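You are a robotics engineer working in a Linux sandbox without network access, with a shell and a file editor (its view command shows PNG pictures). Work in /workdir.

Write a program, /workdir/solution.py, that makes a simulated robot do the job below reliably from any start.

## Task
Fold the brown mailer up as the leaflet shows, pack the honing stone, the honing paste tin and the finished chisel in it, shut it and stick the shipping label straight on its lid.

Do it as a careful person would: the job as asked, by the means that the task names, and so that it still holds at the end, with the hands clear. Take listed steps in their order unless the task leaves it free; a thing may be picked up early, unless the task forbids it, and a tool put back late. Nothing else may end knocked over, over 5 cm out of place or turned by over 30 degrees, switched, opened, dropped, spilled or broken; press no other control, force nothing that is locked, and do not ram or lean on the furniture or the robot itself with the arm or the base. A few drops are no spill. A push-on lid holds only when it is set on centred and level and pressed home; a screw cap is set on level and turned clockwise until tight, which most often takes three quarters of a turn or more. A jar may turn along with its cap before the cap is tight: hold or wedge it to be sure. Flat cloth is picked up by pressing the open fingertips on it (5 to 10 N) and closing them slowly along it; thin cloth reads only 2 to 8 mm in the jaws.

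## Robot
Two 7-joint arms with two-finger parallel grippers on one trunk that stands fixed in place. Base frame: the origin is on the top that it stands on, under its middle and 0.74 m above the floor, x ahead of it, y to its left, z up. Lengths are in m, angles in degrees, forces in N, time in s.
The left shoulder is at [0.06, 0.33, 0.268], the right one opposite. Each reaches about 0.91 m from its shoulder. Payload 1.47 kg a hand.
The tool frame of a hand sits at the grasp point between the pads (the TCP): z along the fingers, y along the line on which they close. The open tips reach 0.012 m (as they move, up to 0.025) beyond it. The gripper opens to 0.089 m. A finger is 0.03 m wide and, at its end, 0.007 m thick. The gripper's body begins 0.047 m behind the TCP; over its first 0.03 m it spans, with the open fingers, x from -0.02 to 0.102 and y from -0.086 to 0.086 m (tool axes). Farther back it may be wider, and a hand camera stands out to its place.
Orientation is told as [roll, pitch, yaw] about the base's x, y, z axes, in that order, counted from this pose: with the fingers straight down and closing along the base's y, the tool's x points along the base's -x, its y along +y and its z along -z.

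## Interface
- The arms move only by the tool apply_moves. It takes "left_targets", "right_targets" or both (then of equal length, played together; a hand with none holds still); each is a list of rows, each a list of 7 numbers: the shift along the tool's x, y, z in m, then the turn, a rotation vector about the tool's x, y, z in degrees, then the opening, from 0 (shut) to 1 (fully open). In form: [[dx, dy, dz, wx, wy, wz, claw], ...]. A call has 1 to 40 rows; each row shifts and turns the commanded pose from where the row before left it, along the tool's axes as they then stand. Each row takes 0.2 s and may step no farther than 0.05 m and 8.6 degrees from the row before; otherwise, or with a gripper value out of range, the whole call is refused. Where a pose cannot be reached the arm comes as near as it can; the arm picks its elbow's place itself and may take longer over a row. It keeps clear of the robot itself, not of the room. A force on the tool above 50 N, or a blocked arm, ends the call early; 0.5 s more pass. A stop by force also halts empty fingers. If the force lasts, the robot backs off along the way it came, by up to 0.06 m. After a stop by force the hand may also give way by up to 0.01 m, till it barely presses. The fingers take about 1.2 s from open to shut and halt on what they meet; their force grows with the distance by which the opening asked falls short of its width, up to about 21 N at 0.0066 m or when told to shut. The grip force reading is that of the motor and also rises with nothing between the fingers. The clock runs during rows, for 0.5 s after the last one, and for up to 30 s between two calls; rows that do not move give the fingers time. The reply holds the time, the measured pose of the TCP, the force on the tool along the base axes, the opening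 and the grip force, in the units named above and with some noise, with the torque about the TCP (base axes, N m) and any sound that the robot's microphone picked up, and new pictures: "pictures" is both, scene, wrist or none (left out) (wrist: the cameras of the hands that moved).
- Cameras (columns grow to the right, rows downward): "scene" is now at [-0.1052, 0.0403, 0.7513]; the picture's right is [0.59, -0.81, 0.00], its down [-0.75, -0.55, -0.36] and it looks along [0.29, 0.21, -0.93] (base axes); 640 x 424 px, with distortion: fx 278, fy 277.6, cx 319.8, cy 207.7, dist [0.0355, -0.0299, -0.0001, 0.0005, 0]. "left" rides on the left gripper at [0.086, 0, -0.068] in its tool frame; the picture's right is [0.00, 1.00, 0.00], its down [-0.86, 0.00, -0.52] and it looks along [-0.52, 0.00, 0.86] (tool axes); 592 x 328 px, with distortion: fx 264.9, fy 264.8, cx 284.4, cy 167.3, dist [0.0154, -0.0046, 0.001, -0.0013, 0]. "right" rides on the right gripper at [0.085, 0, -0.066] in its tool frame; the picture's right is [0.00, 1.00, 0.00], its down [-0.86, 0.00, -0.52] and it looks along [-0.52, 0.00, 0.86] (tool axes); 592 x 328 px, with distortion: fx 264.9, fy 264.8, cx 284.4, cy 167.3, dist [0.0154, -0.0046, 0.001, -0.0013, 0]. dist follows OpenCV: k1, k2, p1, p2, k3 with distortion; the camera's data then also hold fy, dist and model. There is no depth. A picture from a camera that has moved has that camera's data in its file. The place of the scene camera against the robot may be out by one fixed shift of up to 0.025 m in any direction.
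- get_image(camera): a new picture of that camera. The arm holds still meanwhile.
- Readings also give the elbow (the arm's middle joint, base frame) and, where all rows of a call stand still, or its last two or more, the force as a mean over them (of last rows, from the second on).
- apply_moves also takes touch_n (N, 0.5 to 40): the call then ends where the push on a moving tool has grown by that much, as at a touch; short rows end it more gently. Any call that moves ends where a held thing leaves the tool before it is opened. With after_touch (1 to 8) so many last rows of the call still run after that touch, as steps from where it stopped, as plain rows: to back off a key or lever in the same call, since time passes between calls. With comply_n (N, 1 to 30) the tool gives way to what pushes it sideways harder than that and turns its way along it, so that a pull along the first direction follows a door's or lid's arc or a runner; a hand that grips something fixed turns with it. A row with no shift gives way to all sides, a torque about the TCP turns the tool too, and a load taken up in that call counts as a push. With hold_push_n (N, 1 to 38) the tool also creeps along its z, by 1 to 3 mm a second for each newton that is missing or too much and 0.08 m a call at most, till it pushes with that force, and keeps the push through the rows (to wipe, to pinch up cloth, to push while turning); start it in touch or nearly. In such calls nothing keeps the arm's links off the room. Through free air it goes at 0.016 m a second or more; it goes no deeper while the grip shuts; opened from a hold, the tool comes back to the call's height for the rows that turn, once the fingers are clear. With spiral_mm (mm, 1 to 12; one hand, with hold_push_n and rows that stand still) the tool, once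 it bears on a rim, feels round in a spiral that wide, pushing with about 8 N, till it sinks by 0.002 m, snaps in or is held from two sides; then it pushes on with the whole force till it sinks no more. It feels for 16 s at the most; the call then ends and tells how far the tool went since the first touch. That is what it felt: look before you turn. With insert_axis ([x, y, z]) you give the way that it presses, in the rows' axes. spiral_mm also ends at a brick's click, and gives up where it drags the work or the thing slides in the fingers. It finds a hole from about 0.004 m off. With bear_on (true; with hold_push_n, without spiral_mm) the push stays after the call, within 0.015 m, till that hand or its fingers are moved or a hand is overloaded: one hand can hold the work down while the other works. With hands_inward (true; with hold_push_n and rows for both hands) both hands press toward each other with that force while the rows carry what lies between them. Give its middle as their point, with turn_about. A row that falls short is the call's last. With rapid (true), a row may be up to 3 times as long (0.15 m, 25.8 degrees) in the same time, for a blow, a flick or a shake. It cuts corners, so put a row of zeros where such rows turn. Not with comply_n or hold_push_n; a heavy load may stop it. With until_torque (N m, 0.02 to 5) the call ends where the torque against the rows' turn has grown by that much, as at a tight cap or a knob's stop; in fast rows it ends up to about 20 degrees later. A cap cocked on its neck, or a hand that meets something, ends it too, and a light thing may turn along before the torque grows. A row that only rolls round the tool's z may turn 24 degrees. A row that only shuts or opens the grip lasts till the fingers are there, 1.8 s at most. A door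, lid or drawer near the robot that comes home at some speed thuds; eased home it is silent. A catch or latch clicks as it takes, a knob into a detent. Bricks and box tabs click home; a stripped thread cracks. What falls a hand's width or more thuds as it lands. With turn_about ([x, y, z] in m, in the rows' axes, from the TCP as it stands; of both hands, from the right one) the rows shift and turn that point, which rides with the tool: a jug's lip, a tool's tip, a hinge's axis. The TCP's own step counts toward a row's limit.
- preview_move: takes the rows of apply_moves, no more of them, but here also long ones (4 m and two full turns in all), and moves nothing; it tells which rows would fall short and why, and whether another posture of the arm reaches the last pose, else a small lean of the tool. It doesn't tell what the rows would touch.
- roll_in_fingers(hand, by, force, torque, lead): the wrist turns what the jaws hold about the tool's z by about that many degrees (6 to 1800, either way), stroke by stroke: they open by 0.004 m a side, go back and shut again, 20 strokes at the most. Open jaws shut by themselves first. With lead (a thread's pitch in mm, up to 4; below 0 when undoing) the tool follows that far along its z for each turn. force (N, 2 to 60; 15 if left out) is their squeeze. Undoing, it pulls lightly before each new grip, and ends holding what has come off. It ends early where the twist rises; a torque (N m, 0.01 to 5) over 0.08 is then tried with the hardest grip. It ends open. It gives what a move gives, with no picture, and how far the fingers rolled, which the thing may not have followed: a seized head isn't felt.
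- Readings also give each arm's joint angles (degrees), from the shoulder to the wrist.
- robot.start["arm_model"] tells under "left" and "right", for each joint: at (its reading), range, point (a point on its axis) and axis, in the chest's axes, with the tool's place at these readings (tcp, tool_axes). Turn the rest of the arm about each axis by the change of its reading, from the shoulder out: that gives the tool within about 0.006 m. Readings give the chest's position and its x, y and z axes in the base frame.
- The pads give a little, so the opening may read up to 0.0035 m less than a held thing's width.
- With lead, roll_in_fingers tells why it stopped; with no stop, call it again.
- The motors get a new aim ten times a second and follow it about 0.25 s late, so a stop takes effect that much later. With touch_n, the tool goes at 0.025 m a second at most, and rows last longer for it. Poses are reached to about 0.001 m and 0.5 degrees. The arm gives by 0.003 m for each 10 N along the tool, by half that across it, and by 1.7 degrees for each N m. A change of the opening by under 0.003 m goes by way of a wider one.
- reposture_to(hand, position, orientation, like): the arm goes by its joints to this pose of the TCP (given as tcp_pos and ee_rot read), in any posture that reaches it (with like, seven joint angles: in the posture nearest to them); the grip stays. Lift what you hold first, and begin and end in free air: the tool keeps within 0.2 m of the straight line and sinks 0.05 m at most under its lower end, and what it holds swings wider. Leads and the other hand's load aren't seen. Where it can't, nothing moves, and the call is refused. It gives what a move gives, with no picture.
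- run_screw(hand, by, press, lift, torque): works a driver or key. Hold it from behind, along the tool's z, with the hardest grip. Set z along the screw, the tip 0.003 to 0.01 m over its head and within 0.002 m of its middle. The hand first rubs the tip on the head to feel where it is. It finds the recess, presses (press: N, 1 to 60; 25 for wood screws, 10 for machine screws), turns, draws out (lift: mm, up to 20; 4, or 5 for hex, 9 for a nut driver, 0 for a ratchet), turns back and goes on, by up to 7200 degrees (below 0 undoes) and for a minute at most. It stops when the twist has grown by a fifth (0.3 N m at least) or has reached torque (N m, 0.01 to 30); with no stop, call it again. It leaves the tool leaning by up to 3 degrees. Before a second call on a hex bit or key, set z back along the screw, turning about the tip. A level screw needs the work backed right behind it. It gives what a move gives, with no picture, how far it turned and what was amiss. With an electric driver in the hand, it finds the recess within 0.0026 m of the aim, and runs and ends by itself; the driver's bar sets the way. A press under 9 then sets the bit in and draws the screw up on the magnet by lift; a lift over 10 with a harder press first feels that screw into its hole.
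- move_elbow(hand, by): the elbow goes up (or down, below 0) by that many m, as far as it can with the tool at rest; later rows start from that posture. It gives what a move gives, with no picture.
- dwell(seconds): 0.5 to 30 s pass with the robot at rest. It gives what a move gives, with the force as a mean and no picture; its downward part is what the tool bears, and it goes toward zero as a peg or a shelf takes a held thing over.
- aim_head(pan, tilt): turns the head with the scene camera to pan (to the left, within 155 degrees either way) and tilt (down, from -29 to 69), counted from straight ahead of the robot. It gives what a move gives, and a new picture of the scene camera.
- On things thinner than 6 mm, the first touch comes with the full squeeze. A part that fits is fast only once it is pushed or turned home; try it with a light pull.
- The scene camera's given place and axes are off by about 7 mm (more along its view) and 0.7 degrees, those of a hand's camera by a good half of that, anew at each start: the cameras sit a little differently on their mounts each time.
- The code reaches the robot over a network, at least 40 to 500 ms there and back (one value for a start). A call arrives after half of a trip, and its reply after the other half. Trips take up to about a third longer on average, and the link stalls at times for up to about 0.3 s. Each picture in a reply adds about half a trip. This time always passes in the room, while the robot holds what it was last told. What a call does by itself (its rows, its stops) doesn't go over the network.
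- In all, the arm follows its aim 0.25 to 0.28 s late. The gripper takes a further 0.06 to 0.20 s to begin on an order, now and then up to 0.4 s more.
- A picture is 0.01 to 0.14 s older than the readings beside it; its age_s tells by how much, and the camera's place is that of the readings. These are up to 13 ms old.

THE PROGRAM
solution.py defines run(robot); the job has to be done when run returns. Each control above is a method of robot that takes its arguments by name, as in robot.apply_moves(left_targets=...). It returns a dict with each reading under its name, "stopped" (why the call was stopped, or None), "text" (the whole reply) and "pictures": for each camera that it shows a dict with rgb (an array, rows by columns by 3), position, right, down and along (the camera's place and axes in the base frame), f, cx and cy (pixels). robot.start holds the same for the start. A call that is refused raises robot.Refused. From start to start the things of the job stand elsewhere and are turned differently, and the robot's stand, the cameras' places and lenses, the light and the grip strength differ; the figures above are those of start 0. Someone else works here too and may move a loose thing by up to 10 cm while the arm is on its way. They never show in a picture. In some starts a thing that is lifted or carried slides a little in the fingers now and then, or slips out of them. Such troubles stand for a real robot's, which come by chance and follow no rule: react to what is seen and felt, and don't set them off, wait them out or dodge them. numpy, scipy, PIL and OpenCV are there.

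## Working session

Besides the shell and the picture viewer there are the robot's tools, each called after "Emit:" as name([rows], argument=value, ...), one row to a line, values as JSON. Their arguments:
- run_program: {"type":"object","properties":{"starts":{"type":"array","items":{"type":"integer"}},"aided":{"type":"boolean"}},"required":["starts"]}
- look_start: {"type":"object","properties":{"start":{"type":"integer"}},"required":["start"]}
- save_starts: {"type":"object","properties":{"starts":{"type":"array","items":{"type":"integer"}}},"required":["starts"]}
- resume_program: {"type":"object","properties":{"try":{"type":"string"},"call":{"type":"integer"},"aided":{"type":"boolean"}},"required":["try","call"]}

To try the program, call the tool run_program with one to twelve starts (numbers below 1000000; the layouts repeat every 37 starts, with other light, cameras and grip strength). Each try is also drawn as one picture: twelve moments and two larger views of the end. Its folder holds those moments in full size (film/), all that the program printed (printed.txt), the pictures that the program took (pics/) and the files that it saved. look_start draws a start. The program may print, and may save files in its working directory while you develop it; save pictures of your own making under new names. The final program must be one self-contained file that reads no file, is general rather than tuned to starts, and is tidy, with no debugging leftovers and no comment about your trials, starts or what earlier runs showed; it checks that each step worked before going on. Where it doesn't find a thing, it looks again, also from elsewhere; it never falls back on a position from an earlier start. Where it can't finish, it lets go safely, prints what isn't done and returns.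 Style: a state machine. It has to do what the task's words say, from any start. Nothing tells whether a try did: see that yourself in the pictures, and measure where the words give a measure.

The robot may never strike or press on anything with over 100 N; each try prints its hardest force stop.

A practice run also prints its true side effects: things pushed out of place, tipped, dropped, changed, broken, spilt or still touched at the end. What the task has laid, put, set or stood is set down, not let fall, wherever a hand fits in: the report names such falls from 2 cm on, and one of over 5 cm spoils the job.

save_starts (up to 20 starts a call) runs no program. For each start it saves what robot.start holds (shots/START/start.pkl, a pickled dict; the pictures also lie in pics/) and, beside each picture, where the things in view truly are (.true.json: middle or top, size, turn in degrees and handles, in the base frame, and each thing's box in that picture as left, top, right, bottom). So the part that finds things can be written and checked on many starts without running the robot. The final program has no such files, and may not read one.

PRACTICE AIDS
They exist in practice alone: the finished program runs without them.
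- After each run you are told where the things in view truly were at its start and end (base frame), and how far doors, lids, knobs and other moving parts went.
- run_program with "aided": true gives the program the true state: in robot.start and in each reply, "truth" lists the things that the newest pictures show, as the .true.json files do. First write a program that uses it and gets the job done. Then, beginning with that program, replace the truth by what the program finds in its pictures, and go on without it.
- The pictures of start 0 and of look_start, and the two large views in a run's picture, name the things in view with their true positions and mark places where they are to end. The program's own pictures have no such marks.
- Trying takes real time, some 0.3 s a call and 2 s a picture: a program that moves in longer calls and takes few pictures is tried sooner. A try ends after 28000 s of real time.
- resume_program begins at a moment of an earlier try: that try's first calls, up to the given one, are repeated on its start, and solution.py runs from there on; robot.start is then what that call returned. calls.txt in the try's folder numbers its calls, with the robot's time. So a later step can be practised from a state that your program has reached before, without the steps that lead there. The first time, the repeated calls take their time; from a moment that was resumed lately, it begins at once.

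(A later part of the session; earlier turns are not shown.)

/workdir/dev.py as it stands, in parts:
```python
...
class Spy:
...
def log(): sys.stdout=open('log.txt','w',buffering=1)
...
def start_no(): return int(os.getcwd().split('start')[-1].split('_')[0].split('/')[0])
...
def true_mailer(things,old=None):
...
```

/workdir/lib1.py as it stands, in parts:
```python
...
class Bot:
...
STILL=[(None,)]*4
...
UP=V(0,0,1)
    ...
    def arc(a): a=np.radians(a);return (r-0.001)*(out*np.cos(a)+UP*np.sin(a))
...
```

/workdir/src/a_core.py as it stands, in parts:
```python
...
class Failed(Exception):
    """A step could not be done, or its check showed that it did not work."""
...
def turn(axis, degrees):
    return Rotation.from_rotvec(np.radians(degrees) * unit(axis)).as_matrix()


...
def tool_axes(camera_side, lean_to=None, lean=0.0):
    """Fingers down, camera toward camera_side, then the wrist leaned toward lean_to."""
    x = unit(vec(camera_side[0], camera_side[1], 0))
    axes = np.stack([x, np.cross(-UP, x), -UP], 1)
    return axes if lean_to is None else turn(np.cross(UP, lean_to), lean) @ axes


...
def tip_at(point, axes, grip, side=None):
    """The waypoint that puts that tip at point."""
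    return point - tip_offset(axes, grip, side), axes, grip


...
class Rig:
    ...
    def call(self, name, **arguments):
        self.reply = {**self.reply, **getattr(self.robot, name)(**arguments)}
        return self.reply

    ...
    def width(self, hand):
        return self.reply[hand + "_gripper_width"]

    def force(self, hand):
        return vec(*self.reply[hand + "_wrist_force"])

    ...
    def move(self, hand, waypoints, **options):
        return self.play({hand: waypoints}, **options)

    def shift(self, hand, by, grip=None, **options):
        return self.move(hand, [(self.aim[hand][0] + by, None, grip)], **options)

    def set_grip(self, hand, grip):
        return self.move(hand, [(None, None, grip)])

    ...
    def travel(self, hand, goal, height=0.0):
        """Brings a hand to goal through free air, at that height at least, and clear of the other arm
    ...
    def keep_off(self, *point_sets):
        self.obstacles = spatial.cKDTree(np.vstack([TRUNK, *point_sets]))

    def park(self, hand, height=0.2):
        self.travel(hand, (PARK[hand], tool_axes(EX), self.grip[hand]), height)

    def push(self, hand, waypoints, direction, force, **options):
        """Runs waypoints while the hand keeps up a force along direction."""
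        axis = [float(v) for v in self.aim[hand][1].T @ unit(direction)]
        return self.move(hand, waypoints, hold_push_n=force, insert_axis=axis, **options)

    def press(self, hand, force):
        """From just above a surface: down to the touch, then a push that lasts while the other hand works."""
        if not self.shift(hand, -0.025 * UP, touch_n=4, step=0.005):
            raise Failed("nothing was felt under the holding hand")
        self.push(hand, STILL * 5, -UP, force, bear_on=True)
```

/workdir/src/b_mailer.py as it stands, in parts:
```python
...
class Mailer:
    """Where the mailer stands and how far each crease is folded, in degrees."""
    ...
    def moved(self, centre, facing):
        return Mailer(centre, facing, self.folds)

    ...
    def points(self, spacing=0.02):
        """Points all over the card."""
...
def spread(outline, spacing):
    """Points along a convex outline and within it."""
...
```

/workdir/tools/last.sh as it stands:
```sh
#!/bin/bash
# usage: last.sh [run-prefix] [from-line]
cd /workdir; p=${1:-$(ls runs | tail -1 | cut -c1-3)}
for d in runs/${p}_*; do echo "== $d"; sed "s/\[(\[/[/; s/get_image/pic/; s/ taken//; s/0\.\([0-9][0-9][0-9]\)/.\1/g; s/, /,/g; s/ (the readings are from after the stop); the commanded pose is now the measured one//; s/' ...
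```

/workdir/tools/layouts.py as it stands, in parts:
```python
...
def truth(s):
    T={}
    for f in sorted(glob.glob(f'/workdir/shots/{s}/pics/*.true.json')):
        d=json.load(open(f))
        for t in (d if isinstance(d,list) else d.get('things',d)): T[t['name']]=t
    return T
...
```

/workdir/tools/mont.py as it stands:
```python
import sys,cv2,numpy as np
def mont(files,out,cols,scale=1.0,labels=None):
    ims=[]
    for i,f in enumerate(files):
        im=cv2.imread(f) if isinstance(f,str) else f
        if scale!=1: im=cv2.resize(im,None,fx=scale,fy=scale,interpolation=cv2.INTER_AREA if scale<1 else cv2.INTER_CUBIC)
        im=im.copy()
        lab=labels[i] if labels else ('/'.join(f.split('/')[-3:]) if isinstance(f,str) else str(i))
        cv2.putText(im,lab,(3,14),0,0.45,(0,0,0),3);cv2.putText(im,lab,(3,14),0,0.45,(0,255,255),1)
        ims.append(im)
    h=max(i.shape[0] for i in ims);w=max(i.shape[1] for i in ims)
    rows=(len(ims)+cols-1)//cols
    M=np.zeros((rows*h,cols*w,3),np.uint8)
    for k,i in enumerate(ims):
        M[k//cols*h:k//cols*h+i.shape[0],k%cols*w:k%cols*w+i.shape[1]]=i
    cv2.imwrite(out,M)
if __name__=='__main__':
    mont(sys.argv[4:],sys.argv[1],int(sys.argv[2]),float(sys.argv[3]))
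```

```bash
cd /workdir; cat > src/e_fold.py <<'EOF'


# ---------------------------------------------------------------- folding

def near_hand(side):
    """The hand on that side of the mailer."""
    return "left" if side > 0 else "right"


def overfold(rest):
    """How far a crease has to be folded to spring back to rest."""
    return (rest + 18) / 0.68


def sweep(outward, angle, reach, depth):
    """From a level crease to the tip of shut, upright fingers whose back has pushed its flap to angle:
    at the flap's edge, with the tip lower by depth, and from 90 degrees on at its outer face."""
    if angle < 90:
        return arc(outward, angle, reach, CARD / 2) + 0.013 * outward - depth * UP
    return arc(outward, angle, reach - depth, np.interp(angle, [90, 120, 155], [0.0145, 0.009, 0.0035]))


class Folding:
    """The steps of the leaflet up to the open tray."""

    def hold_down(self, hand, spot, axes, force):
        self.rig.travel(hand, tip_at(spot + 0.022 * UP, axes, 0))
        self.rig.press(hand, force)

    def lift_off(self, hand, by=0.05, grip=None):
        """Draws a hand back along its fingers."""
        self.rig.shift(hand, -by * self.rig.aim[hand][1][:, 2], grip)

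    def pry(self, hand, crease, outward, reach, force, angle, camera_side):
        """Bends up a flap that lies flat: the flank of the shut fingers presses on its cut edge and takes it along."""
        rig = self.rig
        rig.travel(hand, tip_at(crease + (reach + 0.022) * outward + 0.011 * UP, tool_axes(camera_side), 0))
        rig.shift(hand, -0.017 * UP, touch_n=2, step=0.004)
        rig.push(hand, [(rig.aim[hand][0] - 0.004 * outward,)] + STILL * 7, -outward - 0.2 * UP, force)
        seated = rig.aim[hand][0] - arc(outward, 0, reach)
        rig.push(hand, [(seated + arc(outward, a, reach),) for a in np.linspace(0, angle, 11)[1:]],
                 -arc(outward, angle / 3, 1), force)
        rig.shift(hand, arc(outward, 0, reach + 0.012) - arc(outward, angle, reach) - 0.15 * reach * UP, step=0.015)

    def raise_front_wall(self):
        rig, box = self.rig, self.box
        side = 1 if box.centre[1] > 0 else -1
        hand, holder = near_hand(side), near_hand(-side)
        self.hold_down(holder, box.at(0.002, 0.035 * side), tool_axes(side * box.y, -box.x, 16), 21)
        self.pry(hand, box.on("base", FRONT, 0.035 * side), box.x, WALL, 14, 38, box.x)
        box = self.look()
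        if box.folds["front"] < 7:
            raise Failed("the front wall did not come up")
        crease, axes = box.on("base", FRONT, 0.035 * side), tool_axes(-side * box.y, box.x, 25)

        def under(angle, depth):
            return tip_at(crease + arc(box.x, angle, WALL, CARD / 2) + depth * axes[:, 2], axes, 0.33, box.x)
        rig.travel(hand, tip_at(crease + (WALL + 0.008) * box.x + 0.002 * UP, axes, 0.33, box.x))
        rig.move(hand, [tip_at(crease + (WALL - 0.003) * box.x + 0.002 * UP, axes, 0.33, box.x)] + STILL, step=0.005)
        rig.move(hand, [under(*at) for at in ((14, 0.007), (22, 0.008), (30, 0.01), (40, 0.014), (50, 0.021),
                                              (58, 0.028), (63, 0.033))], step=0.01)
        rig.move(hand, [self.on_front_wall(box, side, 65, 0.2)], step=0.004)
        rig.set_grip(hand, 0)
        if rig.width(hand) < 0.001:
            raise Failed("the front wall was not caught")
        self.lift_off(holder)
        rig.park(holder)
        rig.move(hand, [self.on_front_wall(box, side, a) for a in (72, 80, 88)])
        goal, self.side = self.room_for_lid()
        box = self.slide(hand, side, box, goal, 88)
        rig.move(hand, [self.on_front_wall(box, side, a) for a in (95, 102, 108, 100, 90, 80, 70, 60)])
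        rig.set_grip(hand, 0.3)
        self.lift_off(hand)
        self.look()

    def on_front_wall(self, box, side, angle, grip=0):
        """The waypoint of a hand that has the front wall, at that angle, between its fingers."""
        return tip_at(box.on("base", FRONT, 0.035 * side) + arc(box.x, angle, 0.03),
                      tool_axes(-side * box.y, box.x, 90 - angle), grip)

    def slide(self, hand, side, box, goal, angle):
        """Draws the mailer over the table by its front wall."""
        way = [box.moved(box.centre + (goal.centre - box.centre) * part, box.facing + (goal.facing - box.facing) * part)
               for part in np.linspace(0, 1, 6)]
        poses = [self.on_front_wall(stop, side, angle) for stop in way]
        self.rig.move(hand, [(place + 0.003 * UP, axes, grip) for place, axes, grip in poses] + poses[-1:],
                      step=0.015, swing=3)
        return way[-1]

    def raise_back_wall(self):
        rig, box, side = self.rig, self.box, self.side
        hand, holder = near_hand(-side), near_hand(side)
        self.hold_down(holder, box.at(0, 0.158 * side), tool_axes(box.x, side * box.y, 33), 19)
        self.pry(hand, box.on("base", BACK, 0.115 * side), -box.x, 0.176, 6, 40, box.x)
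        box = self.look()
        rest = box.folds["back"]
        if rest < 7:
            raise Failed("the back wall did not come up")
        axes = tool_axes(-side * box.y)

        def behind(angle):
            crease = box.on("base", BACK, side * np.interp(angle, [105, 135], [0.131, 0.105]))
            depth = np.interp(angle, [rest, rest + 30, 110, 140], [min(0.028, 0.171 * sin(rest) - 0.006), 0.013, 0.013, 0.06])
            return tip_at(crease + sweep(-box.x, angle, 0.171, depth), axes, 0)
        place = behind(rest)[0]
        rig.travel(hand, (place - 0.008 * box.x, axes, 0))
        rig.move(hand, [behind(a) for a in np.linspace(rest, 100, 15)], step=0.02)
        self.look()
        rig.move(hand, [behind(a) for a in np.linspace(100, 158, 12)] + STILL, step=0.02)
        self.look()
        rig.move(hand, [behind(a) for a in np.linspace(158, 68, 15)], step=0.03)
        box = self.look()
        crease = box.on("base", FRONT, 0.085 * side)
        rest = box.folds["front"]
        way = [tip_at(crease + sweep(box.x, a, WALL, 0.014), axes, 0) for a in np.linspace(rest, 153, 16)]
        rig.travel(hand, (way[0][0] + 0.008 * box.x, axes, 0))
        rig.move(hand, way + STILL, step=0.01)
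        self.look()
        rig.move(hand, way[:2:-1], step=0.02)
        self.lift_off(hand)
        self.look()
EOF
cat > src/f_room.py <<'EOF'


def gap_to_rectangle(points, centre, facing, size):
    """How far the nearest of the points is from a rectangle on the table."""
    local = (points[..., :2] - centre[:2]) @ turn(UP, facing)[:2, :2]
    return np.linalg.norm(np.maximum(np.abs(local) - vec(*size[:2]) / 2, 0), axis=-1).min(-1)


class Room:
    """Finds places on the table."""

    def room_for_lid(self):
        """Where the mailer can stand while its lid is swung up, and by which side's wing that is done."""
        box, best = self.box, (np.inf, None, None)
        blank = Mailer((0, 0), 0, {"front": 90}).points(0.03)
        start = gap_to_rectangle(box.points(0.03), *self.feeder)
        for x in np.arange(0.28, min(0.365, self.table_edge - 0.029), 0.01):
            for y in box.centre[1] + np.arange(-0.16, 0.161, 0.02):
                for facing in range(-30, 31, 10):
                    goal = box.moved((x, y), facing)
                    way = np.array([blank @ turn(UP, box.facing + (facing - box.facing) * part).T
                                    + box.centre + (goal.centre - box.centre) * part for part in (0.25, 0.5, 0.75, 1)])
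                    if gap_to_rectangle(way, *self.feeder).min() < min(start, 0.02):
                        continue
                    cost = np.linalg.norm(goal.centre - box.centre) + 0.002 * abs(facing) + 0.001 * abs(facing - box.facing)
                    cost += 10 * max(0, 0.008 - self.fixtures(way[-1]).min())
                    cost += sum(0.15 for item in self.items.values() if gap_to_rectangle(way, *item).min() < 0.015)
                    for side in SIDES:
                        finger, holder = goal.at(-0.26, 0.12 * side), goal.at(0, 0.16 * side)
                        lacks = (0.08 - self.fixtures(finger[None])[0], holder[0] + 0.03 - self.table_edge,
                                 0.08 - gap_to_rectangle(np.array([finger, holder + 0.05 * side * goal.y]), *self.feeder),
                                 abs(finger[1]) - 0.15)
                        best = min(best, (cost + 20 * np.maximum(lacks, 0).sum(), goal, side), key=lambda entry: entry[0])
        print('room', best[0], best[1].centre, best[1].facing, best[2])
        return best[1:]

    @staticmethod
    def fixtures(points):
        """How far points are from the feet of the mast and the arms."""
        feet = np.array([(-0.014, 0, 0.055), (0.06, 0.33, 0.065), (0.06, -0.33, 0.065)])
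        return (np.linalg.norm(points[:, None, :2] - feet[:, :2], axis=2) - feet[:, 2]).min(1)
EOF
cat >> dev.py <<'EOF'
EDGE=[.405,.432,.48,.489,.426,.399,.372,.48,.354,.474,.489,.387,.435,.48,.381,.372,.435,.354,.399,.351,.411,.387,.381,.489,.432,.375,.36,.432,.369,.423,.441,.429,.351,.471,.432,.408,.42]
class DevJob(Folding,Room):
    def __init__(s,robot,things=None):
        s.rig=Rig(robot) if robot else None;s.box=None;s.items={};s.feeder=(vec(0.1,0.55,0),0,(.12,.118));s.table_edge=EDGE[start_no()%37] if robot else 0
        s.update(things or robot.start['truth'])
    def update(s,things):
        s.box=true_mailer(things,s.box)
        for t in things:
            if t['name'] in('honing stone','honing paste tin','finished chisel'): s.items[t['name']]=(vec(*t['centre']),t['yaw'],t['size'])
            if t['name']=='shipping label' and not hasattr(s,'label'): s.label=t;s.feeder=(vec(*t['centre'])-0.02*turn(UP,t['yaw']-90)[:,0],t['yaw']-90,(.145,.12))
        if s.rig:
            c,f,(a,b)=s.feeder;rect=spread(np.array([(a,b),(a,-b),(-a,-b),(-a,b)])/2,0.02)@turn(UP,f)[:2,:2].T+c[:2]
            s.rig.keep_off(s.box.points(),np.c_[rect,np.full(len(rect),.075)])
    def look(s,camera='scene'):
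        s.update(s.rig.call('get_image',camera=camera)['truth']);return s.box
    def save(s,tag):
        d={k:v for k,v in s.__dict__.items() if k!='rig'};d['box']=(s.box.centre,s.box.facing,s.box.folds);d['_rig']=(s.rig.aim,s.rig.grip,s.rig.loaded,{k:v for k,v in s.rig.reply.items() if k!='pictures'})
        pickle.dump(d,open(f'/workdir/state/{start_no()}_{tag}.pkl','wb'));print('SAVED',tag,'at call',s.rig.robot.n+getattr(s,'n0',0))
    @classmethod
    def load(c,robot,tag):
        s=c.__new__(c);d=pickle.load(open(f'/workdir/state/{start_no()}_{tag}.pkl','rb'));rg=d.pop('_rig');robot.start={**rg[3],**robot.start}
        s.__dict__.update(d);s.box=Mailer(*d['box']);s.rig=Rig(robot);s.rig.aim,s.rig.grip,s.rig.loaded=rg[:3];s.update([]);return s
EOF
mkdir -p state; cat > /tmp/room.py <<'EOF'
import sys; sys.path.insert(0,'/workdir'); sys.path.insert(0,'/workdir/tools')
from dev import *
from layouts import truth
for s in range(37):
    j=DevJob(None,list(truth(s).values()));j.table_edge=EDGE[s];t=time.time();print(s,j.box.centre[:2].round(2),round(j.box.facing),end=' ');j.room_for_lid()
print(time.time()-t)
EOF
python3 /tmp/room.py | sed 's/\(\.[0-9][0-9][0-9]\)[0-9]*/\1/g; s/  */ /g' | paste - -
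```

```text
0 [0.28 0.14] 19 room 0.084 [0.32 0.156 0. ] 20 -1	1 [0.24 0.09] 25 room 0.201 [0.3 0.212 0. ] 30 -1
2 [0.29 0.18] -19 room 0.122 [0.33 0.176 0. ] 20 -1	3 [0.3 0.2] 5 room 0.145 [0.3 0.220 0. ] 30 -1
4 [0.26 0.14] -19 room 0.289 [0.34 0.097 0. ] 10 -1	5 [ 0.23 -0.16] 20 room 0.191 [ 0.33 -0.120 0. ] -20 -1
6 [ 0.21 -0.17] -5 room 0.181 [ 0.31 -0.166 0. ] -30 -1	7 [0.29 0.17] -13 room 0.256 [0.32 0.154 0. ] 20 -1
8 [0.23 0.17] 29 room 0.140 [0.31 0.169 0. ] 30 1	9 [0.23 0.01] -9 room 0.274 [0.35 0.011 0. ] 0 1
10 [0.24 0.02] 26 room 0.133 [0.35 0.020 0. ] 0 -1	11 [0.22 0.13] 1 room 0.175 [0.33 0.112 0. ] 20 1
12 [0.27 0.11] 1 room 0.259 [0.35 0.108 0. ] 10 -1	13 [ 0.25 -0.26] -37 room 0.638 [ 0.36 -0.220 0. ] -10 1
14 [ 0.26 -0.18] 4 room 0.161 [ 0.34 -0.122 0. ] -20 -1	15 [0.24 0.2 ] -16 room 0.348 [0.32 0.160 0. ] 30 1
16 [ 0.25 -0.15] -4 room 0.136 [ 0.36 -0.148 0. ] -10 1	17 [0.17 0.08] 0 room 0.255 [0.32 0.156 0. ] 30 1
18 [0.23 0.06] -19 room 0.287 [0.36 0.118 0. ] -30 -1	19 [ 0.28 -0.25] -3 room 0.172 [ 0.31 -0.17 0. ] -30 -1
20 [ 0.27 -0. ] -4 room 0.235 [ 0.35 -0.003 0. ] 0 1	21 [ 0.24 -0.3 ] -7 room 0.259 [ 0.35 -0.160 0. ] -30 -1
22 [0.23 0.16] -17 room 0.186 [0.31 0.176 0. ] 30 1	23 [ 0.29 -0.21] 14 room 0.112 [ 0.3 -0.206 0. ] -30 1
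24 [ 0.27 -0.12] -3 room 0.304 [ 0.36 -0.175 0. ] -10 1	25 [ 0.23 -0.13] 10 room 0.306 [ 0.34 -0.093 0. ] 30 1
26 [0.21 0.11] 8 room 0.346 [0.31 0.174 0. ] 30 1	27 [0.24 0.03] -30 room 0.292 [0.35 0.026 0. ] 0 -1
28 [0.23 0.13] -13 room 0.191 [0.31 0.172 0. ] 30 1	29 [ 0.26 -0.11] -29 room 0.118 [ 0.32 -0.146 0. ] -20 1
30 [0.21 0.04] 18 room 0.312 [0.35 0.021 0. ] 0 1	31 [0.28 0.08] 12 room 0.081 [0.34 0.078 0. ] 10 -1
32 [ 0.2 -0.19] -10 room 0.190 [ 0.31 -0.168 0. ] -30 -1	33 [0.32 0.12] 0 room 0.059 [0.35 0.115 0. ] 10 -1
34 [0.23 0.2 ] 30 room 0.133 [0.3 0.204 0. ] 30 -1	35 [0.25 0.04] 3 room 0.104 [0.35 0.019 0. ] 0 1
36 [0.25 0.22] 8 room 0.133 [0.29 0.199 0. ] 30 -1	1.353
```

```bash
cd /workdir; sed -i 's/abs(finger\[1\]) - 0.15)/abs(finger[1]) - 0.15, 0.085 - finger[0])/' src/f_room.py
cat > solution.py <<'EOF'
import sys; sys.path.insert(0,'/workdir')
from dev import *
def run(robot):
    log();j=DevJob(Spy(robot));t0=time.time()
    try:
        j.raise_front_wall();j.save('front')
        j.raise_back_wall();j.save('back')
    except Failed as e: print('FAILED',e)
    print([t['name'] for t in j.rig.reply['truth']])
    print(time.time()-t0)
EOF
```

```text
(no output)
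```

Emit:
run_program(starts=[33], aided=true)

```text
start 33: the program ran to its end; ended at 19 s after 9 calls; force stops 2, the hardest at 50 N; side effects: pk box is still touched; picture: runs/025_start33/film.png
truly, at the start (base frame, m): brown mailer middle [0.321, 0.116, 0.002], turned 90.0 degrees; honing stone middle [0.418, -0.334, 0.009], turned -102.0 degrees; brown mailer inside top [0.317, 0.116, 0.003], turned 90.0 degrees; honing paste tin middle [0.411, -0.218, 0.009], turned -25.0 degrees; finished chisel middle [0.256, -0.209, 0.01], turned -154.0 degrees; shipping label middle [0.162, 0.565, 0.075], turned 71.0 degrees; brown mailer right front ear middle [0.412, 0.248, 0.002], turned to -0.0 degrees (shut 90.0, open 0.0); brown mailer right outer wall middle [0.321, 0.256, 0.002], turned to 0.0 degrees (shut 90.0, open 0.0); brown mailer right wall top middle [0.321, 0.29, 0.002], turned to 0.0 degrees (shut 90.0, open 0.0); brown mailer left inner wall middle [0.32, -0.094, 0.002], turned to 0.0 degrees (shut 90.0, open 0.0); brown mailer right inner wall middle [0.321, 0.325, 0.002], turned to 0.0 degrees (shut 90.0, open 0.0); brown mailer front wall middle [0.413, 0.115, 0.002], turned to 0.0 degrees (shut 90.0, open 0.0); brown mailer left wall top middle [0.32, -0.059, 0.002], turned to 0.0 degrees (shut 90.0, open 0.0); brown mailer left front ear middle [0.412, -0.017, 0.002], turned to -0.0 degrees (shut 90.0, open 0.0); brown mailer right back ear middle [0.229, 0.248, 0.002], turned to 0.0 degrees (shut 90.0, open 0.0); brown mailer left outer wall middle [0.32, -0.024, 0.002], turned to 0.0 degrees (shut 90.0, open 0.0)
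truly, at the end (base frame, m): brown mailer middle [0.313, 0.119, 0.002], turned 89.0 degrees; honing stone middle [0.418, -0.334, 0.009], turned -102.0 degrees; brown mailer inside top [0.309, 0.119, 0.003], turned 89.0 degrees; honing paste tin middle [0.411, -0.218, 0.009], turned -25.0 degrees; finished chisel middle [0.256, -0.209, 0.01], turned -154.0 degrees; shipping label middle [0.162, 0.565, 0.075], turned 71.0 degrees; brown mailer front wall middle [0.405, 0.118, 0.002], turned to 0.3 degrees (shut 90.0, open 0.0); brown mailer back wall middle [0.219, 0.12, 0.002], turned to 0.0 degrees (shut 90.0, open 0.0); brown mailer right outer wall middle [0.314, 0.259, 0.002], turned to 0.2 degrees (shut 90.0, open 0.0); brown mailer right front ear middle [0.406, 0.25, 0.002], turned to 0.0 degrees (shut 90.0, open 0.0); brown mailer right back ear middle [0.222, 0.252, 0.002], turned to 0.0 degrees (shut 90.0, open 0.0); brown mailer right wall top middle [0.314, 0.294, 0.002], turned to -0.0 degrees (shut 90.0, open 0.0); brown mailer left front ear middle [0.403, -0.014, 0.002], turned to 0.0 degrees (shut 90.0, open 0.0); brown mailer right inner wall middle [0.315, 0.328, 0.002], turned to -0.0 degrees (shut 90.0, open 0.0); brown mailer left outer wall middle [0.311, -0.021, 0.002], turned to 0.1 degrees (shut 90.0, open 0.0); brown mailer lid middle [0.128, 0.121, 0.002], turned to -0.0 degrees (shut 90.0, open 0.0)
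truly, parts that move: brown mailer right front ear turns from 90 (shut) to 0 (open) degrees: -0 at the start, -0 to -0 on the way, 0 at the end; brown mailer right outer wall turns from 90 (shut) to 0 (open) degrees: 0 at the start, 0 to 0.3 on the way, 0.2 at the end; brown mailer right wall top turns from 90 (shut) to 0 (open) degrees: 0 at the start, 0 to 0 on the way, -0 at the end; brown mailer left inner wall turns from 90 (shut) to 0 (open) degrees: 0 at the start, 0 to 0 on the way, 0 at the end; brown mailer right inner wall turns from 90 (shut) to 0 (open) degrees: 0 at the start, 0 to 0 on the way, -0 at the end; brown mailer front wall turns from 90 (shut) to 0 (open) degrees: 0 at the start, 0 to 0.3 on the way, 0.3 at the end; brown mailer left wall top turns from 90 (shut) to 0 (open) degrees: 0 at the start, 0 to 0 on the way, 0 at the end; brown mailer left front ear turns from 90 (shut) to 0 (open) degrees: -0 at the start, -0 to -0 on the way, 0 at the end
```

```bash
cd /workdir; tools/last.sh
```

```text
== runs/025_start33
#1 4s travel:246<hold_down:27 r[318.7 150.8 45. ] F=[-0.5,-0.3,-0.2] w=0.0 [.321,.116,.002],90.0,0)] 
#2 5s press:272<hold_down:28 r[316.9 150.1 27.4] F=[-0.6,-0.4,1.1] w=0.0 [.321,.116,.002],90.0,0)] row 5 (right hand): touch
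#3 7s push:268<press:274 r[317.5 151.1 26.6] F=[-3.2,-7.6,22.5] w=0.0 [.321,.117,.002],90.0,0)] 
#4 12s travel:246<pry:37 l[467.4 150.5 37.7] F=[-0.2,-0.5,-0.3] w=0.0 r[317.6 151.3 26.6] F=[-4.1,-7.4,21.3] w=0.0 [.321,.117,.002],90.0,0)] 
#5 14s pry:38<raise_front_wall:50 l[467.7 149.2 24.5] F=[-0.7,1.1,0.1] w=0.0 r[317.7 151.3 26.6] F=[-3.6,-7.0,21.9] w=0.0 [.321,.117,.002],90.0,0)] row 5 (left hand): touch
#6 16s push:268<pry:39 l[456.5 150.3 25.2] F=[12.6,1.5,0.7] w=0.0 r[316.7 153.1 26.5] F=[-4.3,-4.9,20.2] w=0.0 [.317,.118,.002],90.0,0)] 
#7 18s push:268<pry:41 l[454.8 150.2 30.7] F=[0.7,0.2,-0.4] w=0.0 [.312,.119,.002],89.0,0)] stops so far: 1,the hardest at 50 N | row 3 (right hand): the force on the tool passed its limit at 50 N
#8 19s pry:43<raise_front_wall:50 l[455.9 151. 24.7] F=[0.9,-0.5,-0.2] w=0.0 [.313,.119,.002],89.0,0)] stops so far: 2,the hardest at 50 N | row 2 (left hand): the force on the tool passed its limit at 50 N
#9 0s look:70<raise_front_wall:51 pic [.313,.119,.002],89.0,0)]
FAILED the front wall did not come up
[brown mailer,honing stone,brown mailer inside,honing paste tin,finished chisel,shipping label,brown mailer front wall,brown mailer back wall,brown mailer right outer wall,brown mailer right front ear,brown mailer right back ear,b
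22.498140335083008
```

```bash
cd /workdir; cat > solution.py <<'EOF'
import sys; sys.path.insert(0,'/workdir')
from dev import *
def run(robot):
    log();j=DevJob(Spy(robot));t0=time.time();rig=j.rig;box=j.box
    side = 1 if box.centre[1] > 0 else -1
    hand, holder = near_hand(side), near_hand(-side)
    g,cam,lean={33:(0,side*box.y,0),17:(1,box.x*1.0,0),9:(0.25,side*box.y,0)}[start_no()]
    if start_no()==17: cam=side*box.y
    ax=tool_axes(cam)
    rig.travel(holder,tip_at(box.at(-0.004-0.02*g,0.035*side,0.02),ax,g))
    rig.press(holder,28)
    for k in range(2):
        f=rig.force(holder)*vec(1,1,0)+2*box.x
        rig.push(holder,[(rig.aim[holder][0]+f*0.0005,)]+STILL*3,-UP,28,bear_on=True)
    j.pry(hand, box.on("base", FRONT, 0.035 * side), box.x, WALL, 12.5, 38, box.x)
    j.look()
    j.lift_off(holder)
    print(time.time()-t0)
EOF
```

```text
(no output)
```

Emit:
run_program(starts=[33,17,9], aided=true)

```text
start 33: the program crashed; ended at 14 s after 6 calls; force stops 0; side effects: pk box is still touched; picture: runs/026_start33/film.png
truly, at the start (base frame, m): brown mailer middle [0.321, 0.116, 0.002], turned 90.0 degrees; honing stone middle [0.418, -0.334, 0.009], turned -102.0 degrees; brown mailer inside top [0.317, 0.116, 0.003], turned 90.0 degrees; honing paste tin middle [0.411, -0.218, 0.009], turned -25.0 degrees; finished chisel middle [0.256, -0.209, 0.01], turned -154.0 degrees; shipping label middle [0.162, 0.565, 0.075], turned 71.0 degrees; brown mailer right front ear middle [0.412, 0.248, 0.002], turned to -0.0 degrees (shut 90.0, open 0.0); brown mailer right outer wall middle [0.321, 0.256, 0.002], turned to 0.0 degrees (shut 90.0, open 0.0); brown mailer right wall top middle [0.321, 0.29, 0.002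], turned to 0.0 degrees (shut 90.0, open 0.0); brown mailer left inner wall middle [0.32, -0.094, 0.002], turned to 0.0 degrees (shut 90.0, open 0.0); brown mailer right inner wall middle [0.321, 0.325, 0.002], turned to 0.0 degrees (shut 90.0, open 0.0); brown mailer front wall middle [0.413, 0.115, 0.002], turned to 0.0 degrees (shut 90.0, open 0.0); brown mailer left wall top middle [0.32, -0.059, 0.002], turned to 0.0 degrees (shut 90.0, open 0.0); brown mailer left front ear middle [0.412, -0.017, 0.002], turned to -0.0 degrees (shut 90.0, open 0.0); brown mailer right back ear middle [0.229, 0.248, 0.002], turned to 0.0 degrees (shut 90.0, open 0.0); brown mailer left outer wall middle [0.32, -0.024, 0.002], turned to 0.0 degrees (shut 90.0, open 0.0)
truly, at the end (base frame, m): brown mailer middle [0.321, 0.116, 0.002], turned 90.0 degrees; brown mailer inside top [0.317, 0.116, 0.003], turned 90.0 degrees; honing paste tin middle [0.411, -0.218, 0.009], turned -25.0 degrees; finished chisel middle [0.256, -0.209, 0.01], turned -154.0 degrees; shipping label middle [0.162, 0.565, 0.075], turned 71.0 degrees; brown mailer back wall middle [0.228, 0.116, 0.002], turned to 0.0 degrees (shut 90.0, open 0.0); brown mailer front wall middle [0.414, 0.116, 0.002], turned to 0.1 degrees (shut 90.0, open 0.0); brown mailer right outer wall middle [0.322, 0.256, 0.002], turned to 0.0 degrees (shut 90.0, open 0.0); brown mailer right back ear middle [0.23, 0.249, 0.002], turned to 0.0 degrees (shut 90.0, open 0.0); brown mailer right front ear middle [0.413, 0.249, 0.002], turned to 0.0 degrees (shut 90.0, open 0.0); brown mailer right wall top middle [0.322, 0.291, 0.002], turned to -0.0 degrees (shut 90.0, open 0.0); brown mailer left outer wall middle [0.321, -0.024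, 0.002], turned to 0.0 degrees (shut 90.0, open 0.0); brown mailer right inner wall middle [0.322, 0.326, 0.002], turned to -0.0 degrees (shut 90.0, open 0.0); brown mailer lid middle [0.137, 0.117, 0.002], turned to -0.0 degrees (shut 90.0, open 0.0); brown mailer left back ear middle [0.229, -0.016, 0.002], turned to 0.0 degrees (shut 90.0, open 0.0); brown mailer left front ear middle [0.413, -0.016, 0.002], turned to 0.0 degrees (shut 90.0, open 0.0)
truly, parts that move: brown mailer right front ear turns from 90 (shut) to 0 (open) degrees: -0 at the start, -0 to -0 on the way, 0 at the end; brown mailer right outer wall turns from 90 (shut) to 0 (open) degrees: 0 at the start, 0 to 0 on the way, 0 at the end; brown mailer right wall top turns from 90 (shut) to 0 (open) degrees: 0 at the start, 0 to 0 on the way, -0 at the end; brown mailer left inner wall turns from 90 (shut) to 0 (open) degrees: 0 at the start, 0 to 0 on the way, 0 at the end; brown mailer right inner wall turns from 90 (shut) to 0 (open) degrees: 0 at the start, 0 to 0 on the way, -0 at the end; brown mailer front wall turns from 90 (shut) to 0 (open) degrees: 0 at the start, 0 to 0.1 on the way, 0.1 at the end; brown mailer left wall top turns from 90 (shut) to 0 (open) degrees: 0 at the start, 0 to 0 on the way, 0 at the end; brown mailer left front ear turns from 90 (shut) to 0 (open) degrees: -0 at the start, -0 to -0 on the way, 0 at the end
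Traceback (most recent call last):
  File "solution.py", line 15, in run
    j.pry(hand, box.on("base", FRONT, 0.035 * side), box.x, WALL, 12.5, 38, box.x)
    ~~~~~^^^^^^^^^^^^^^^^^^^^^^^^^^^^^^^^^^^^^^^^^^^^^^^^^^^^^^^^^^^^^^^^^^^^^^^^^
  File "/workdir/src/e_fold.py", line 37, in pry
    rig.travel(hand, tip_at(crease + (reach + 0.022) * outward + 0.011 * UP, tool_axes(camera_side), 0))
    ~~~~~~~~~~^^^^^^^^^^^^^^^^^^^^^^^^^^^^^^^^^^^^^^^^^^^^^^^^^^^^^^^^^^^^^^^^^^^^^^^^^^^^^^^^^^^^^^^^^^
  File "/workdir/src/a_core.py", line 248, in travel
    raise Failed("a hand did not get to its place: " + reason)
dev.Failed: a hand did not get to its place: out of reach

start 17: the program ran to its end; ended at 27 s after 12 calls; force stops 1, the hardest at 50 N; side effects: none; picture: runs/026_start17/film.png
truly, at the start (base frame, m): brown mailer middle [0.175, 0.077, 0.002], turned 90.0 degrees; honing stone middle [0.254, -0.266, 0.009], turned -151.0 degrees; brown mailer inside top [0.171, 0.077, 0.003], turned 90.0 degrees; honing paste tin middle [0.24, -0.409, 0.009], turned -148.0 degrees; finished chisel middle [0.207, -0.193, 0.01], turned -176.0 degrees; shipping label middle [0.253, 0.489, 0.075], turned 66.0 degrees; brown mailer front wall middle [0.267, 0.077, 0.002], turned to 0.0 degrees (shut 90.0, open 0.0); brown mailer right front ear middle [0.266, 0.209, 0.002], turned to -0.0 degrees (shut 90.0, open 0.0); brown mailer left front ear middle [0.266, -0.056, 0.002], turned to -0.0 degrees (shut 90.0, open 0.0); brown mailer right outer wall middle [0.175, 0.217, 0.002], turned to 0.0 degrees (shut 90.0, open 0.0); brown mailer left inner wall middle [0.175, -0.133, 0.002], turned to 0.0 degrees (shut 90.0, open 0.0); brown mailer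 left wall top middle [0.175, -0.098, 0.002], turned to 0.0 degrees (shut 90.0, open 0.0); brown mailer right wall top middle [0.175, 0.251, 0.002], turned to 0.0 degrees (shut 90.0, open 0.0); brown mailer left outer wall middle [0.175, -0.063, 0.002], turned to 0.0 degrees (shut 90.0, open 0.0); brown mailer right inner wall middle [0.175, 0.286, 0.002], turned to 0.0 degrees (shut 90.0, open 0.0); brown mailer back wall middle [0.081, 0.077, 0.002], turned to -0.0 degrees (shut 90.0, open 0.0)
truly, at the end (base frame, m): brown mailer middle [0.174, 0.077, 0.002], turned 90.0 degrees; honing stone middle [0.254, -0.266, 0.009], turned -151.0 degrees; brown mailer inside top [0.17, 0.077, 0.003], turned 90.0 degrees; finished chisel middle [0.207, -0.193, 0.01], turned -176.0 degrees; shipping label middle [0.253, 0.489, 0.075], turned 66.0 degrees; brown mailer front wall middle [0.266, 0.077, 0.007], turned to 10.7 degrees (shut 90.0, open 0.0); brown mailer back wall middle [0.081, 0.077, 0.002], turned to -0.0 degrees (shut 90.0, open 0.0); brown mailer right front ear middle [0.265, 0.209, 0.007], turned to 0.0 degrees (shut 90.0, open 0.0); brown mailer right outer wall middle [0.174, 0.217, 0.002], turned to 0.0 degrees (shut 90.0, open 0.0); brown mailer right back ear middle [0.083, 0.209, 0.002], turned to 0.0 degrees (shut 90.0, open 0.0); brown mailer right wall top middle [0.174, 0.252, 0.002], turned to -0.0 degrees (shut 90.0, open 0.0); brown mailer left front ear middle [0.265, -0.055, 0.007], turned to 0.0 degrees (shut 90.0, open 0.0); brown mailer lid middle [-0.01, 0.077, 0.002], turned to 0.0 degrees (shut 90.0, open 0.0); brown mailer left outer wall middle [0.174, -0.063, 0.002], turned to 0.0 degrees (shut 90.0, open 0.0); brown mailer right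 inner wall middle [0.174, 0.286, 0.002], turned to -0.0 degrees (shut 90.0, open 0.0); brown mailer left back ear middle [0.082, -0.055, 0.002], turned to 0.0 degrees (shut 90.0, open 0.0)
truly, parts that move: brown mailer front wall turns from 90 (shut) to 0 (open) degrees: 0 at the start, 0 to 37.7 on the way, 10.7 at the end; brown mailer right front ear turns from 90 (shut) to 0 (open) degrees: -0 at the start, -0 to -0 on the way, 0 at the end; brown mailer left front ear turns from 90 (shut) to 0 (open) degrees: -0 at the start, -0 to -0 on the way, 0 at the end; brown mailer right outer wall turns from 90 (shut) to 0 (open) degrees: 0 at the start, 0 to 0 on the way, 0 at the end; brown mailer left inner wall turns from 90 (shut) to 0 (open) degrees: 0 at the start, 0 to 0 on the way, 0 at the end; brown mailer left wall top turns from 90 (shut) to 0 (open) degrees: 0 at the start, 0 to 0 on the way, 0 at the end; brown mailer right wall top turns from 90 (shut) to 0 (open) degrees: 0 at the start, 0 to 0 on the way, -0 at the end; brown mailer left outer wall turns from 90 (shut) to 0 (open) degrees: 0 at the start, 0 to 0.1 on the way, 0 at the end

start 9: the program ran to its end; ended at 28 s after 12 calls; force stops 0; side effects: none; picture: runs/026_start9/film.png
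truly, at the start (base frame, m): brown mailer middle [0.234, 0.011, 0.002], turned 81.0 degrees; honing stone middle [0.199, -0.34, 0.009], turned -129.0 degrees; brown mailer inside top [0.23, 0.011, 0.003], turned 81.0 degrees; honing paste tin middle [0.371, -0.348, 0.009], turned 114.0 degrees; finished chisel middle [0.317, -0.191, 0.01], turned -153.0 degrees; shipping label middle [0.306, 0.5, 0.075], turned 106.0 degrees; brown mailer right front ear middle [0.344, 0.128, 0.002], turned to -0.0 degrees (shut 90.0, open 0.0); brown mailer front wall middle [0.325, -0.003, 0.002], turned to 0.0 degrees (shut 90.0, open 0.0); brown mailer right outer wall middle [0.255, 0.149, 0.002], turned to 0.0 degrees (shut 90.0, open 0.0); brown mailer right wall top middle [0.26, 0.184, 0.002], turned to 0.0 degrees (shut 90.0, open 0.0); brown mailer right inner wall middle [0.265, 0.218, 0.002], turned to 0.0 degrees (shut 90.0, open 0.0); brown mailer left front ear middle [0.304, -0.134, 0.002], turned to -0.0 degrees (shut 90.0, open 0.0); brown mailer left inner wall middle [0.202, -0.196, 0.002], turned to 0.0 degrees (shut 90.0, open 0.0); brown mailer left wall top middle [0.207, -0.162, 0.002], turned to 0.0 degrees (shut 90.0, open 0.0); brown mailer right back ear middle [0.163, 0.156, 0.002], turned to 0.0 degrees (shut 90.0, open 0.0); brown mailer left outer wall middle [0.212, -0.128, 0.002], turned to 0.0 degrees (shut 90.0, open 0.0)
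truly, at the end (base frame, m): brown mailer middle [0.234, 0.011, 0.002], turned 81.0 degrees; honing stone middle [0.199, -0.34, 0.009], turned -129.0 degrees; brown mailer inside top [0.23, 0.011, 0.003], turned 81.0 degrees; honing paste tin middle [0.371, -0.348, 0.009], turned 114.0 degrees; finished chisel middle [0.317, -0.191, 0.01], turned -153.0 degrees; shipping label middle [0.306, 0.5, 0.075], turned 106.0 degrees; brown mailer front wall middle [0.325, -0.003, 0.008], turned to 11.4 degrees (shut 90.0, open 0.0); brown mailer back wall middle [0.141, 0.025, 0.002], turned to 0.0 degrees (shut 90.0, open 0.0); brown mailer right front ear middle [0.344, 0.128, 0.008], turned to 0.0 degrees (shut 90.0, open 0.0); brown mailer right outer wall middle [0.255, 0.149, 0.002], turned to 0.0 degrees (shut 90.0, open 0.0); brown mailer right back ear middle [0.163, 0.156, 0.002], turned to 0.0 degrees (shut 90.0, open 0.0); brown mailer right wall top middle [0.26, 0.184, 0.002], turned to -0.0 degrees (shut 90.0, open 0.0); brown mailer left front ear middle [0.304, -0.134, 0.008], turned to 0.0 degrees (shut 90.0, open 0.0); brown mailer left outer wall middle [0.212, -0.128, 0.002], turned to 0.0 degrees (shut 90.0, open 0.0); brown mailer lid middle [0.051, 0.039, 0.002], turned to -0.0 degrees (shut 90.0, open 0.0); brown mailer right inner wall middle [0.265, 0.218, 0.002], turned to -0.0 degrees (shut 90.0, open 0.0)
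truly, parts that move: brown mailer right front ear turns from 90 (shut) to 0 (open) degrees: -0 at the start, -0 to -0 on the way, 0 at the end; brown mailer front wall turns from 90 (shut) to 0 (open) degrees: 0 at the start, 0 to 38.5 on the way, 11.4 at the end; brown mailer right outer wall turns from 90 (shut) to 0 (open) degrees: 0 at the start, 0 to 0 on the way, 0 at the end; brown mailer right wall top turns from 90 (shut) to 0 (open) degrees: 0 at the start, 0 to 0 on the way, -0 at the end; brown mailer right inner wall turns from 90 (shut) to 0 (open) degrees: 0 at the start, 0 to 0 on the way, -0 at the end; brown mailer left front ear turns from 90 (shut) to 0 (open) degrees: -0 at the start, -0 to -0 on the way, 0 at the end; brown mailer left inner wall turns from 90 (shut) to 0 (open) degrees: 0 at the start, 0 to 0 on the way, 0 at the end; brown mailer left wall top turns from 90 (shut) to 0 (open) degrees: 0 at the start, 0 to 0 on the way, 0 at the end
```

```bash
cd /workdir; tools/last.sh
```

```text
== runs/026_start17
#1 6s travel:246 r[150.7 113.5 32.2] F=[-0.8,-0.3,0.0] w=88.8 [.175,.077,.002],90.0,0)] 
#2 7s press:272 r[151.8 112.2 15.2] F=[0.3,0.0,1.0] w=88.8 [.175,.077,.002],90.0,0)] row 5 (right hand): touch
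#3 9s push:268<press:274 r[151.8 112.6 14.4] F=[-2.3,-11.0,28.3] w=89.3 [.175,.077,.002],90.0,0)] 
#4 10s push:268 r[151.9 112.5 14.5] F=[-1.1,-2.7,27.3] w=89.3 [.175,.077,.002],90.0,0)] 
#5 12s push:268 r[151.9 112.5 14.5] F=[-3.1,-0.9,29.6] w=89.3 [.175,.077,.002],90.0,0)] 
#6 17s travel:246<pry:37 l[321.4 111.7 36.4] F=[-0.9,-0.5,-0.2] w=0.0 r[151.9 112.5 14.4] F=[-2.1,-1.5,29.6] w=89.7 [.175,.077,.002],90.0,0)] 
#7 19s pry:38 l[320.9 112.5 24.5] F=[-0.9,-0.9,0.4] w=0.0 r[151.9 112.5 14.4] F=[-2.9,-0.9,29.3] w=89.7 [.175,.077,.002],90.0,0)] row 5 (left hand): touch
#8 21s push:268<pry:39 l[313.3 111.6 25.1] F=[13.5,2.2,0.7] w=0.0 r[151.9 112.5 14.4] F=[-1.6,-1.2,29.0] w=89.7 [.175,.077,.002],90.0,0)] 
#9 24s push:268<pry:41 l[300. 111.1 64.4] F=[9.8,1.6,1.1] w=0.0 r[151.7 112.5 14.4] F=[-2.8,-1.4,27.8] w=89.7 {front: 37.7}[.174,.077,.002],90.0,0)] 
#10 25s pry:43 l[313.2 113.8 24.5] F=[0.4,-1.0,-0.2] w=0.0 r[152.7 112. 15.4] F=[-0.7,-1.5,3.7] w=89.3 {front: 10.7}[.174,.077,.002],90.0,0)] stops so far: 1,the hardest at 50 N | row 4 (left hand): the force on the tool passed it
#11 0s look:70 pic {front: 10.7}[.174,.077,.002],90.0,0)]
#12 27s lift_off:32 r[152.1 110.6 62.5] F=[0.2,-0.2,0.4] w=88.8 {front: 10.7}[.174,.077,.002],90.0,0)] stops so far: 1,the hardest at 50 N
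36.7224178314209
== runs/026_start33
#1 6s travel:246 r[316. 149. 45.5] F=[0.5,0.3,0.1] w=0.3 [.321,.116,.002],90.0,0)] 
#2 8s press:272 r[317.1 150.3 27.5] F=[-0.7,0.8,-0.1] w=0.3 [.321,.116,.002],90.0,0)] row 5 (right hand): touch
#3 9s push:268<press:274 r[318. 151.2 27. ] F=[-6.5,-9.0,27.8] w=0.3 [.321,.117,.002],90.0,0)] 
#4 11s push:268 r[317.8 151. 27. ] F=[-3.0,-1.3,28.9] w=0.3 [.321,.117,.002],90.0,0)] 
#5 12s push:268 r[317.8 151. 27.1] F=[-1.6,-0.4,27.0] w=0.3 [.321,.117,.002],90.0,0)] 
#6 14s travel:246<pry:37 l[416.5 222.7 234.1] F=[0.4,7.0,10.9] w=0.1 r[317.7 150.6 26.9] F=[0.2,6.2,28.4] w=0.3 [.321,.116,.002],90.0,0)] left hand out of reach,approached as far as the arm can: row 7 (row 7: the arm would meet th
== runs/026_start9
#1 8s travel:246 r[230.3 47.1 46. ] F=[0.5,-0.3,0.4] w=22.5 [.234,.011,.002],81.0,0)] 
#2 9s press:272 r[230.4 48.9 27.9] F=[-0.7,-0.1,0.4] w=22.5 [.234,.011,.002],81.0,0)] row 5 (right hand): touch
#3 11s push:268<press:274 r[230.9 48.9 27.6] F=[-3.2,-9.9,28.5] w=23.7 [.234,.011,.002],81.0,0)] 
#4 12s push:268 r[230.9 48.7 27.6] F=[-3.4,-3.4,31.2] w=23.9 [.234,.011,.002],81.0,0)] 
#5 14s push:268 r[230.7 48.6 27.6] F=[-2.7,0.4,28.6] w=23.7 [.234,.011,.002],81.0,0)] 
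#6 19s travel:246<pry:37 l[383.9 22.6 36.3] F=[-0.1,0.1,0.1] w=0.0 r[230.7 48.6 27.6] F=[-2.2,0.7,27.8] w=23.7 [.234,.011,.002],81.0,0)] 
#7 21s pry:38 l[383.8 23.6 24.4] F=[0.1,0.1,-0.3] w=0.0 r[230.7 48.6 27.6] F=[-2.8,0.9,28.6] w=23.7 [.234,.011,.002],81.0,0)] row 5 (left hand): touch
#8 23s push:268<pry:39 l[376.4 25.1 25.9] F=[12.4,-1.5,-0.7] w=0.0 r[230.7 48.6 27.6] F=[-2.3,0.6,29.3] w=23.7 {front: 1.0}[.234,.011,.002],81.0,0)] 
#9 25s push:268<pry:41 l[363.1 27.5 64.3] F=[9.6,-1.7,2.1] w=0.0 r[230.4 48.7 27.6] F=[-2.2,0.6,27.6] w=23.7 {front: 38.4}[.234,.012,.002],81.0,0)] 
#10 27s pry:43 l[377. 24.6 24.2] F=[-15.7,9.6,32.9] w=0.0 r[230.5 48.7 27.6] F=[-2.5,1.0,27.9] w=23.7 {front: 11.4}[.234,.012,.002],81.0,0)] the left wrist leant on something,up to 5 N
#11 0s look:70 pic {front: 11.4}[.234,.012,.002],81.0,0)]
#12 28s lift_off:32 l[377. 24.9 24.3] F=[-0.9,1.2,3.0] w=0.0 r[228.5 44.7 37.8] F=[-0.6,0.0,0.1] w=22.6 {front: 11.4}[.234,.011,.002],81.0,0)] row 2 (right hand): the held thing left the tool; the commanded pose is now the measure
36.81003975868225
```

```bash
cd /workdir; W=600 tools/last.sh 026 | grep -E "out of reach|leant|left the tool" | cut -c150-; ls runs/026_start33/film | tail -3; python3 tools/mont.py v/b.png 2 1 runs/026_start33/film/$(ls runs/026_start33/film | sed -n 9p) runs/026_start33/film/$(ls runs/026_start33/film | sed -n 12p)
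```

```text
ut of reach,approached as far as the arm can: row 7 (row 7: the arm would meet the other arm; short by .012 m and 8.0 degrees) | the right wrist leant on something,up to 21 N
 wrist leant on something,up to 5 N
(right hand): the held thing left the tool; the commanded pose is now the measured one
09_12s.png
10_14s.png
11_14s.png
```

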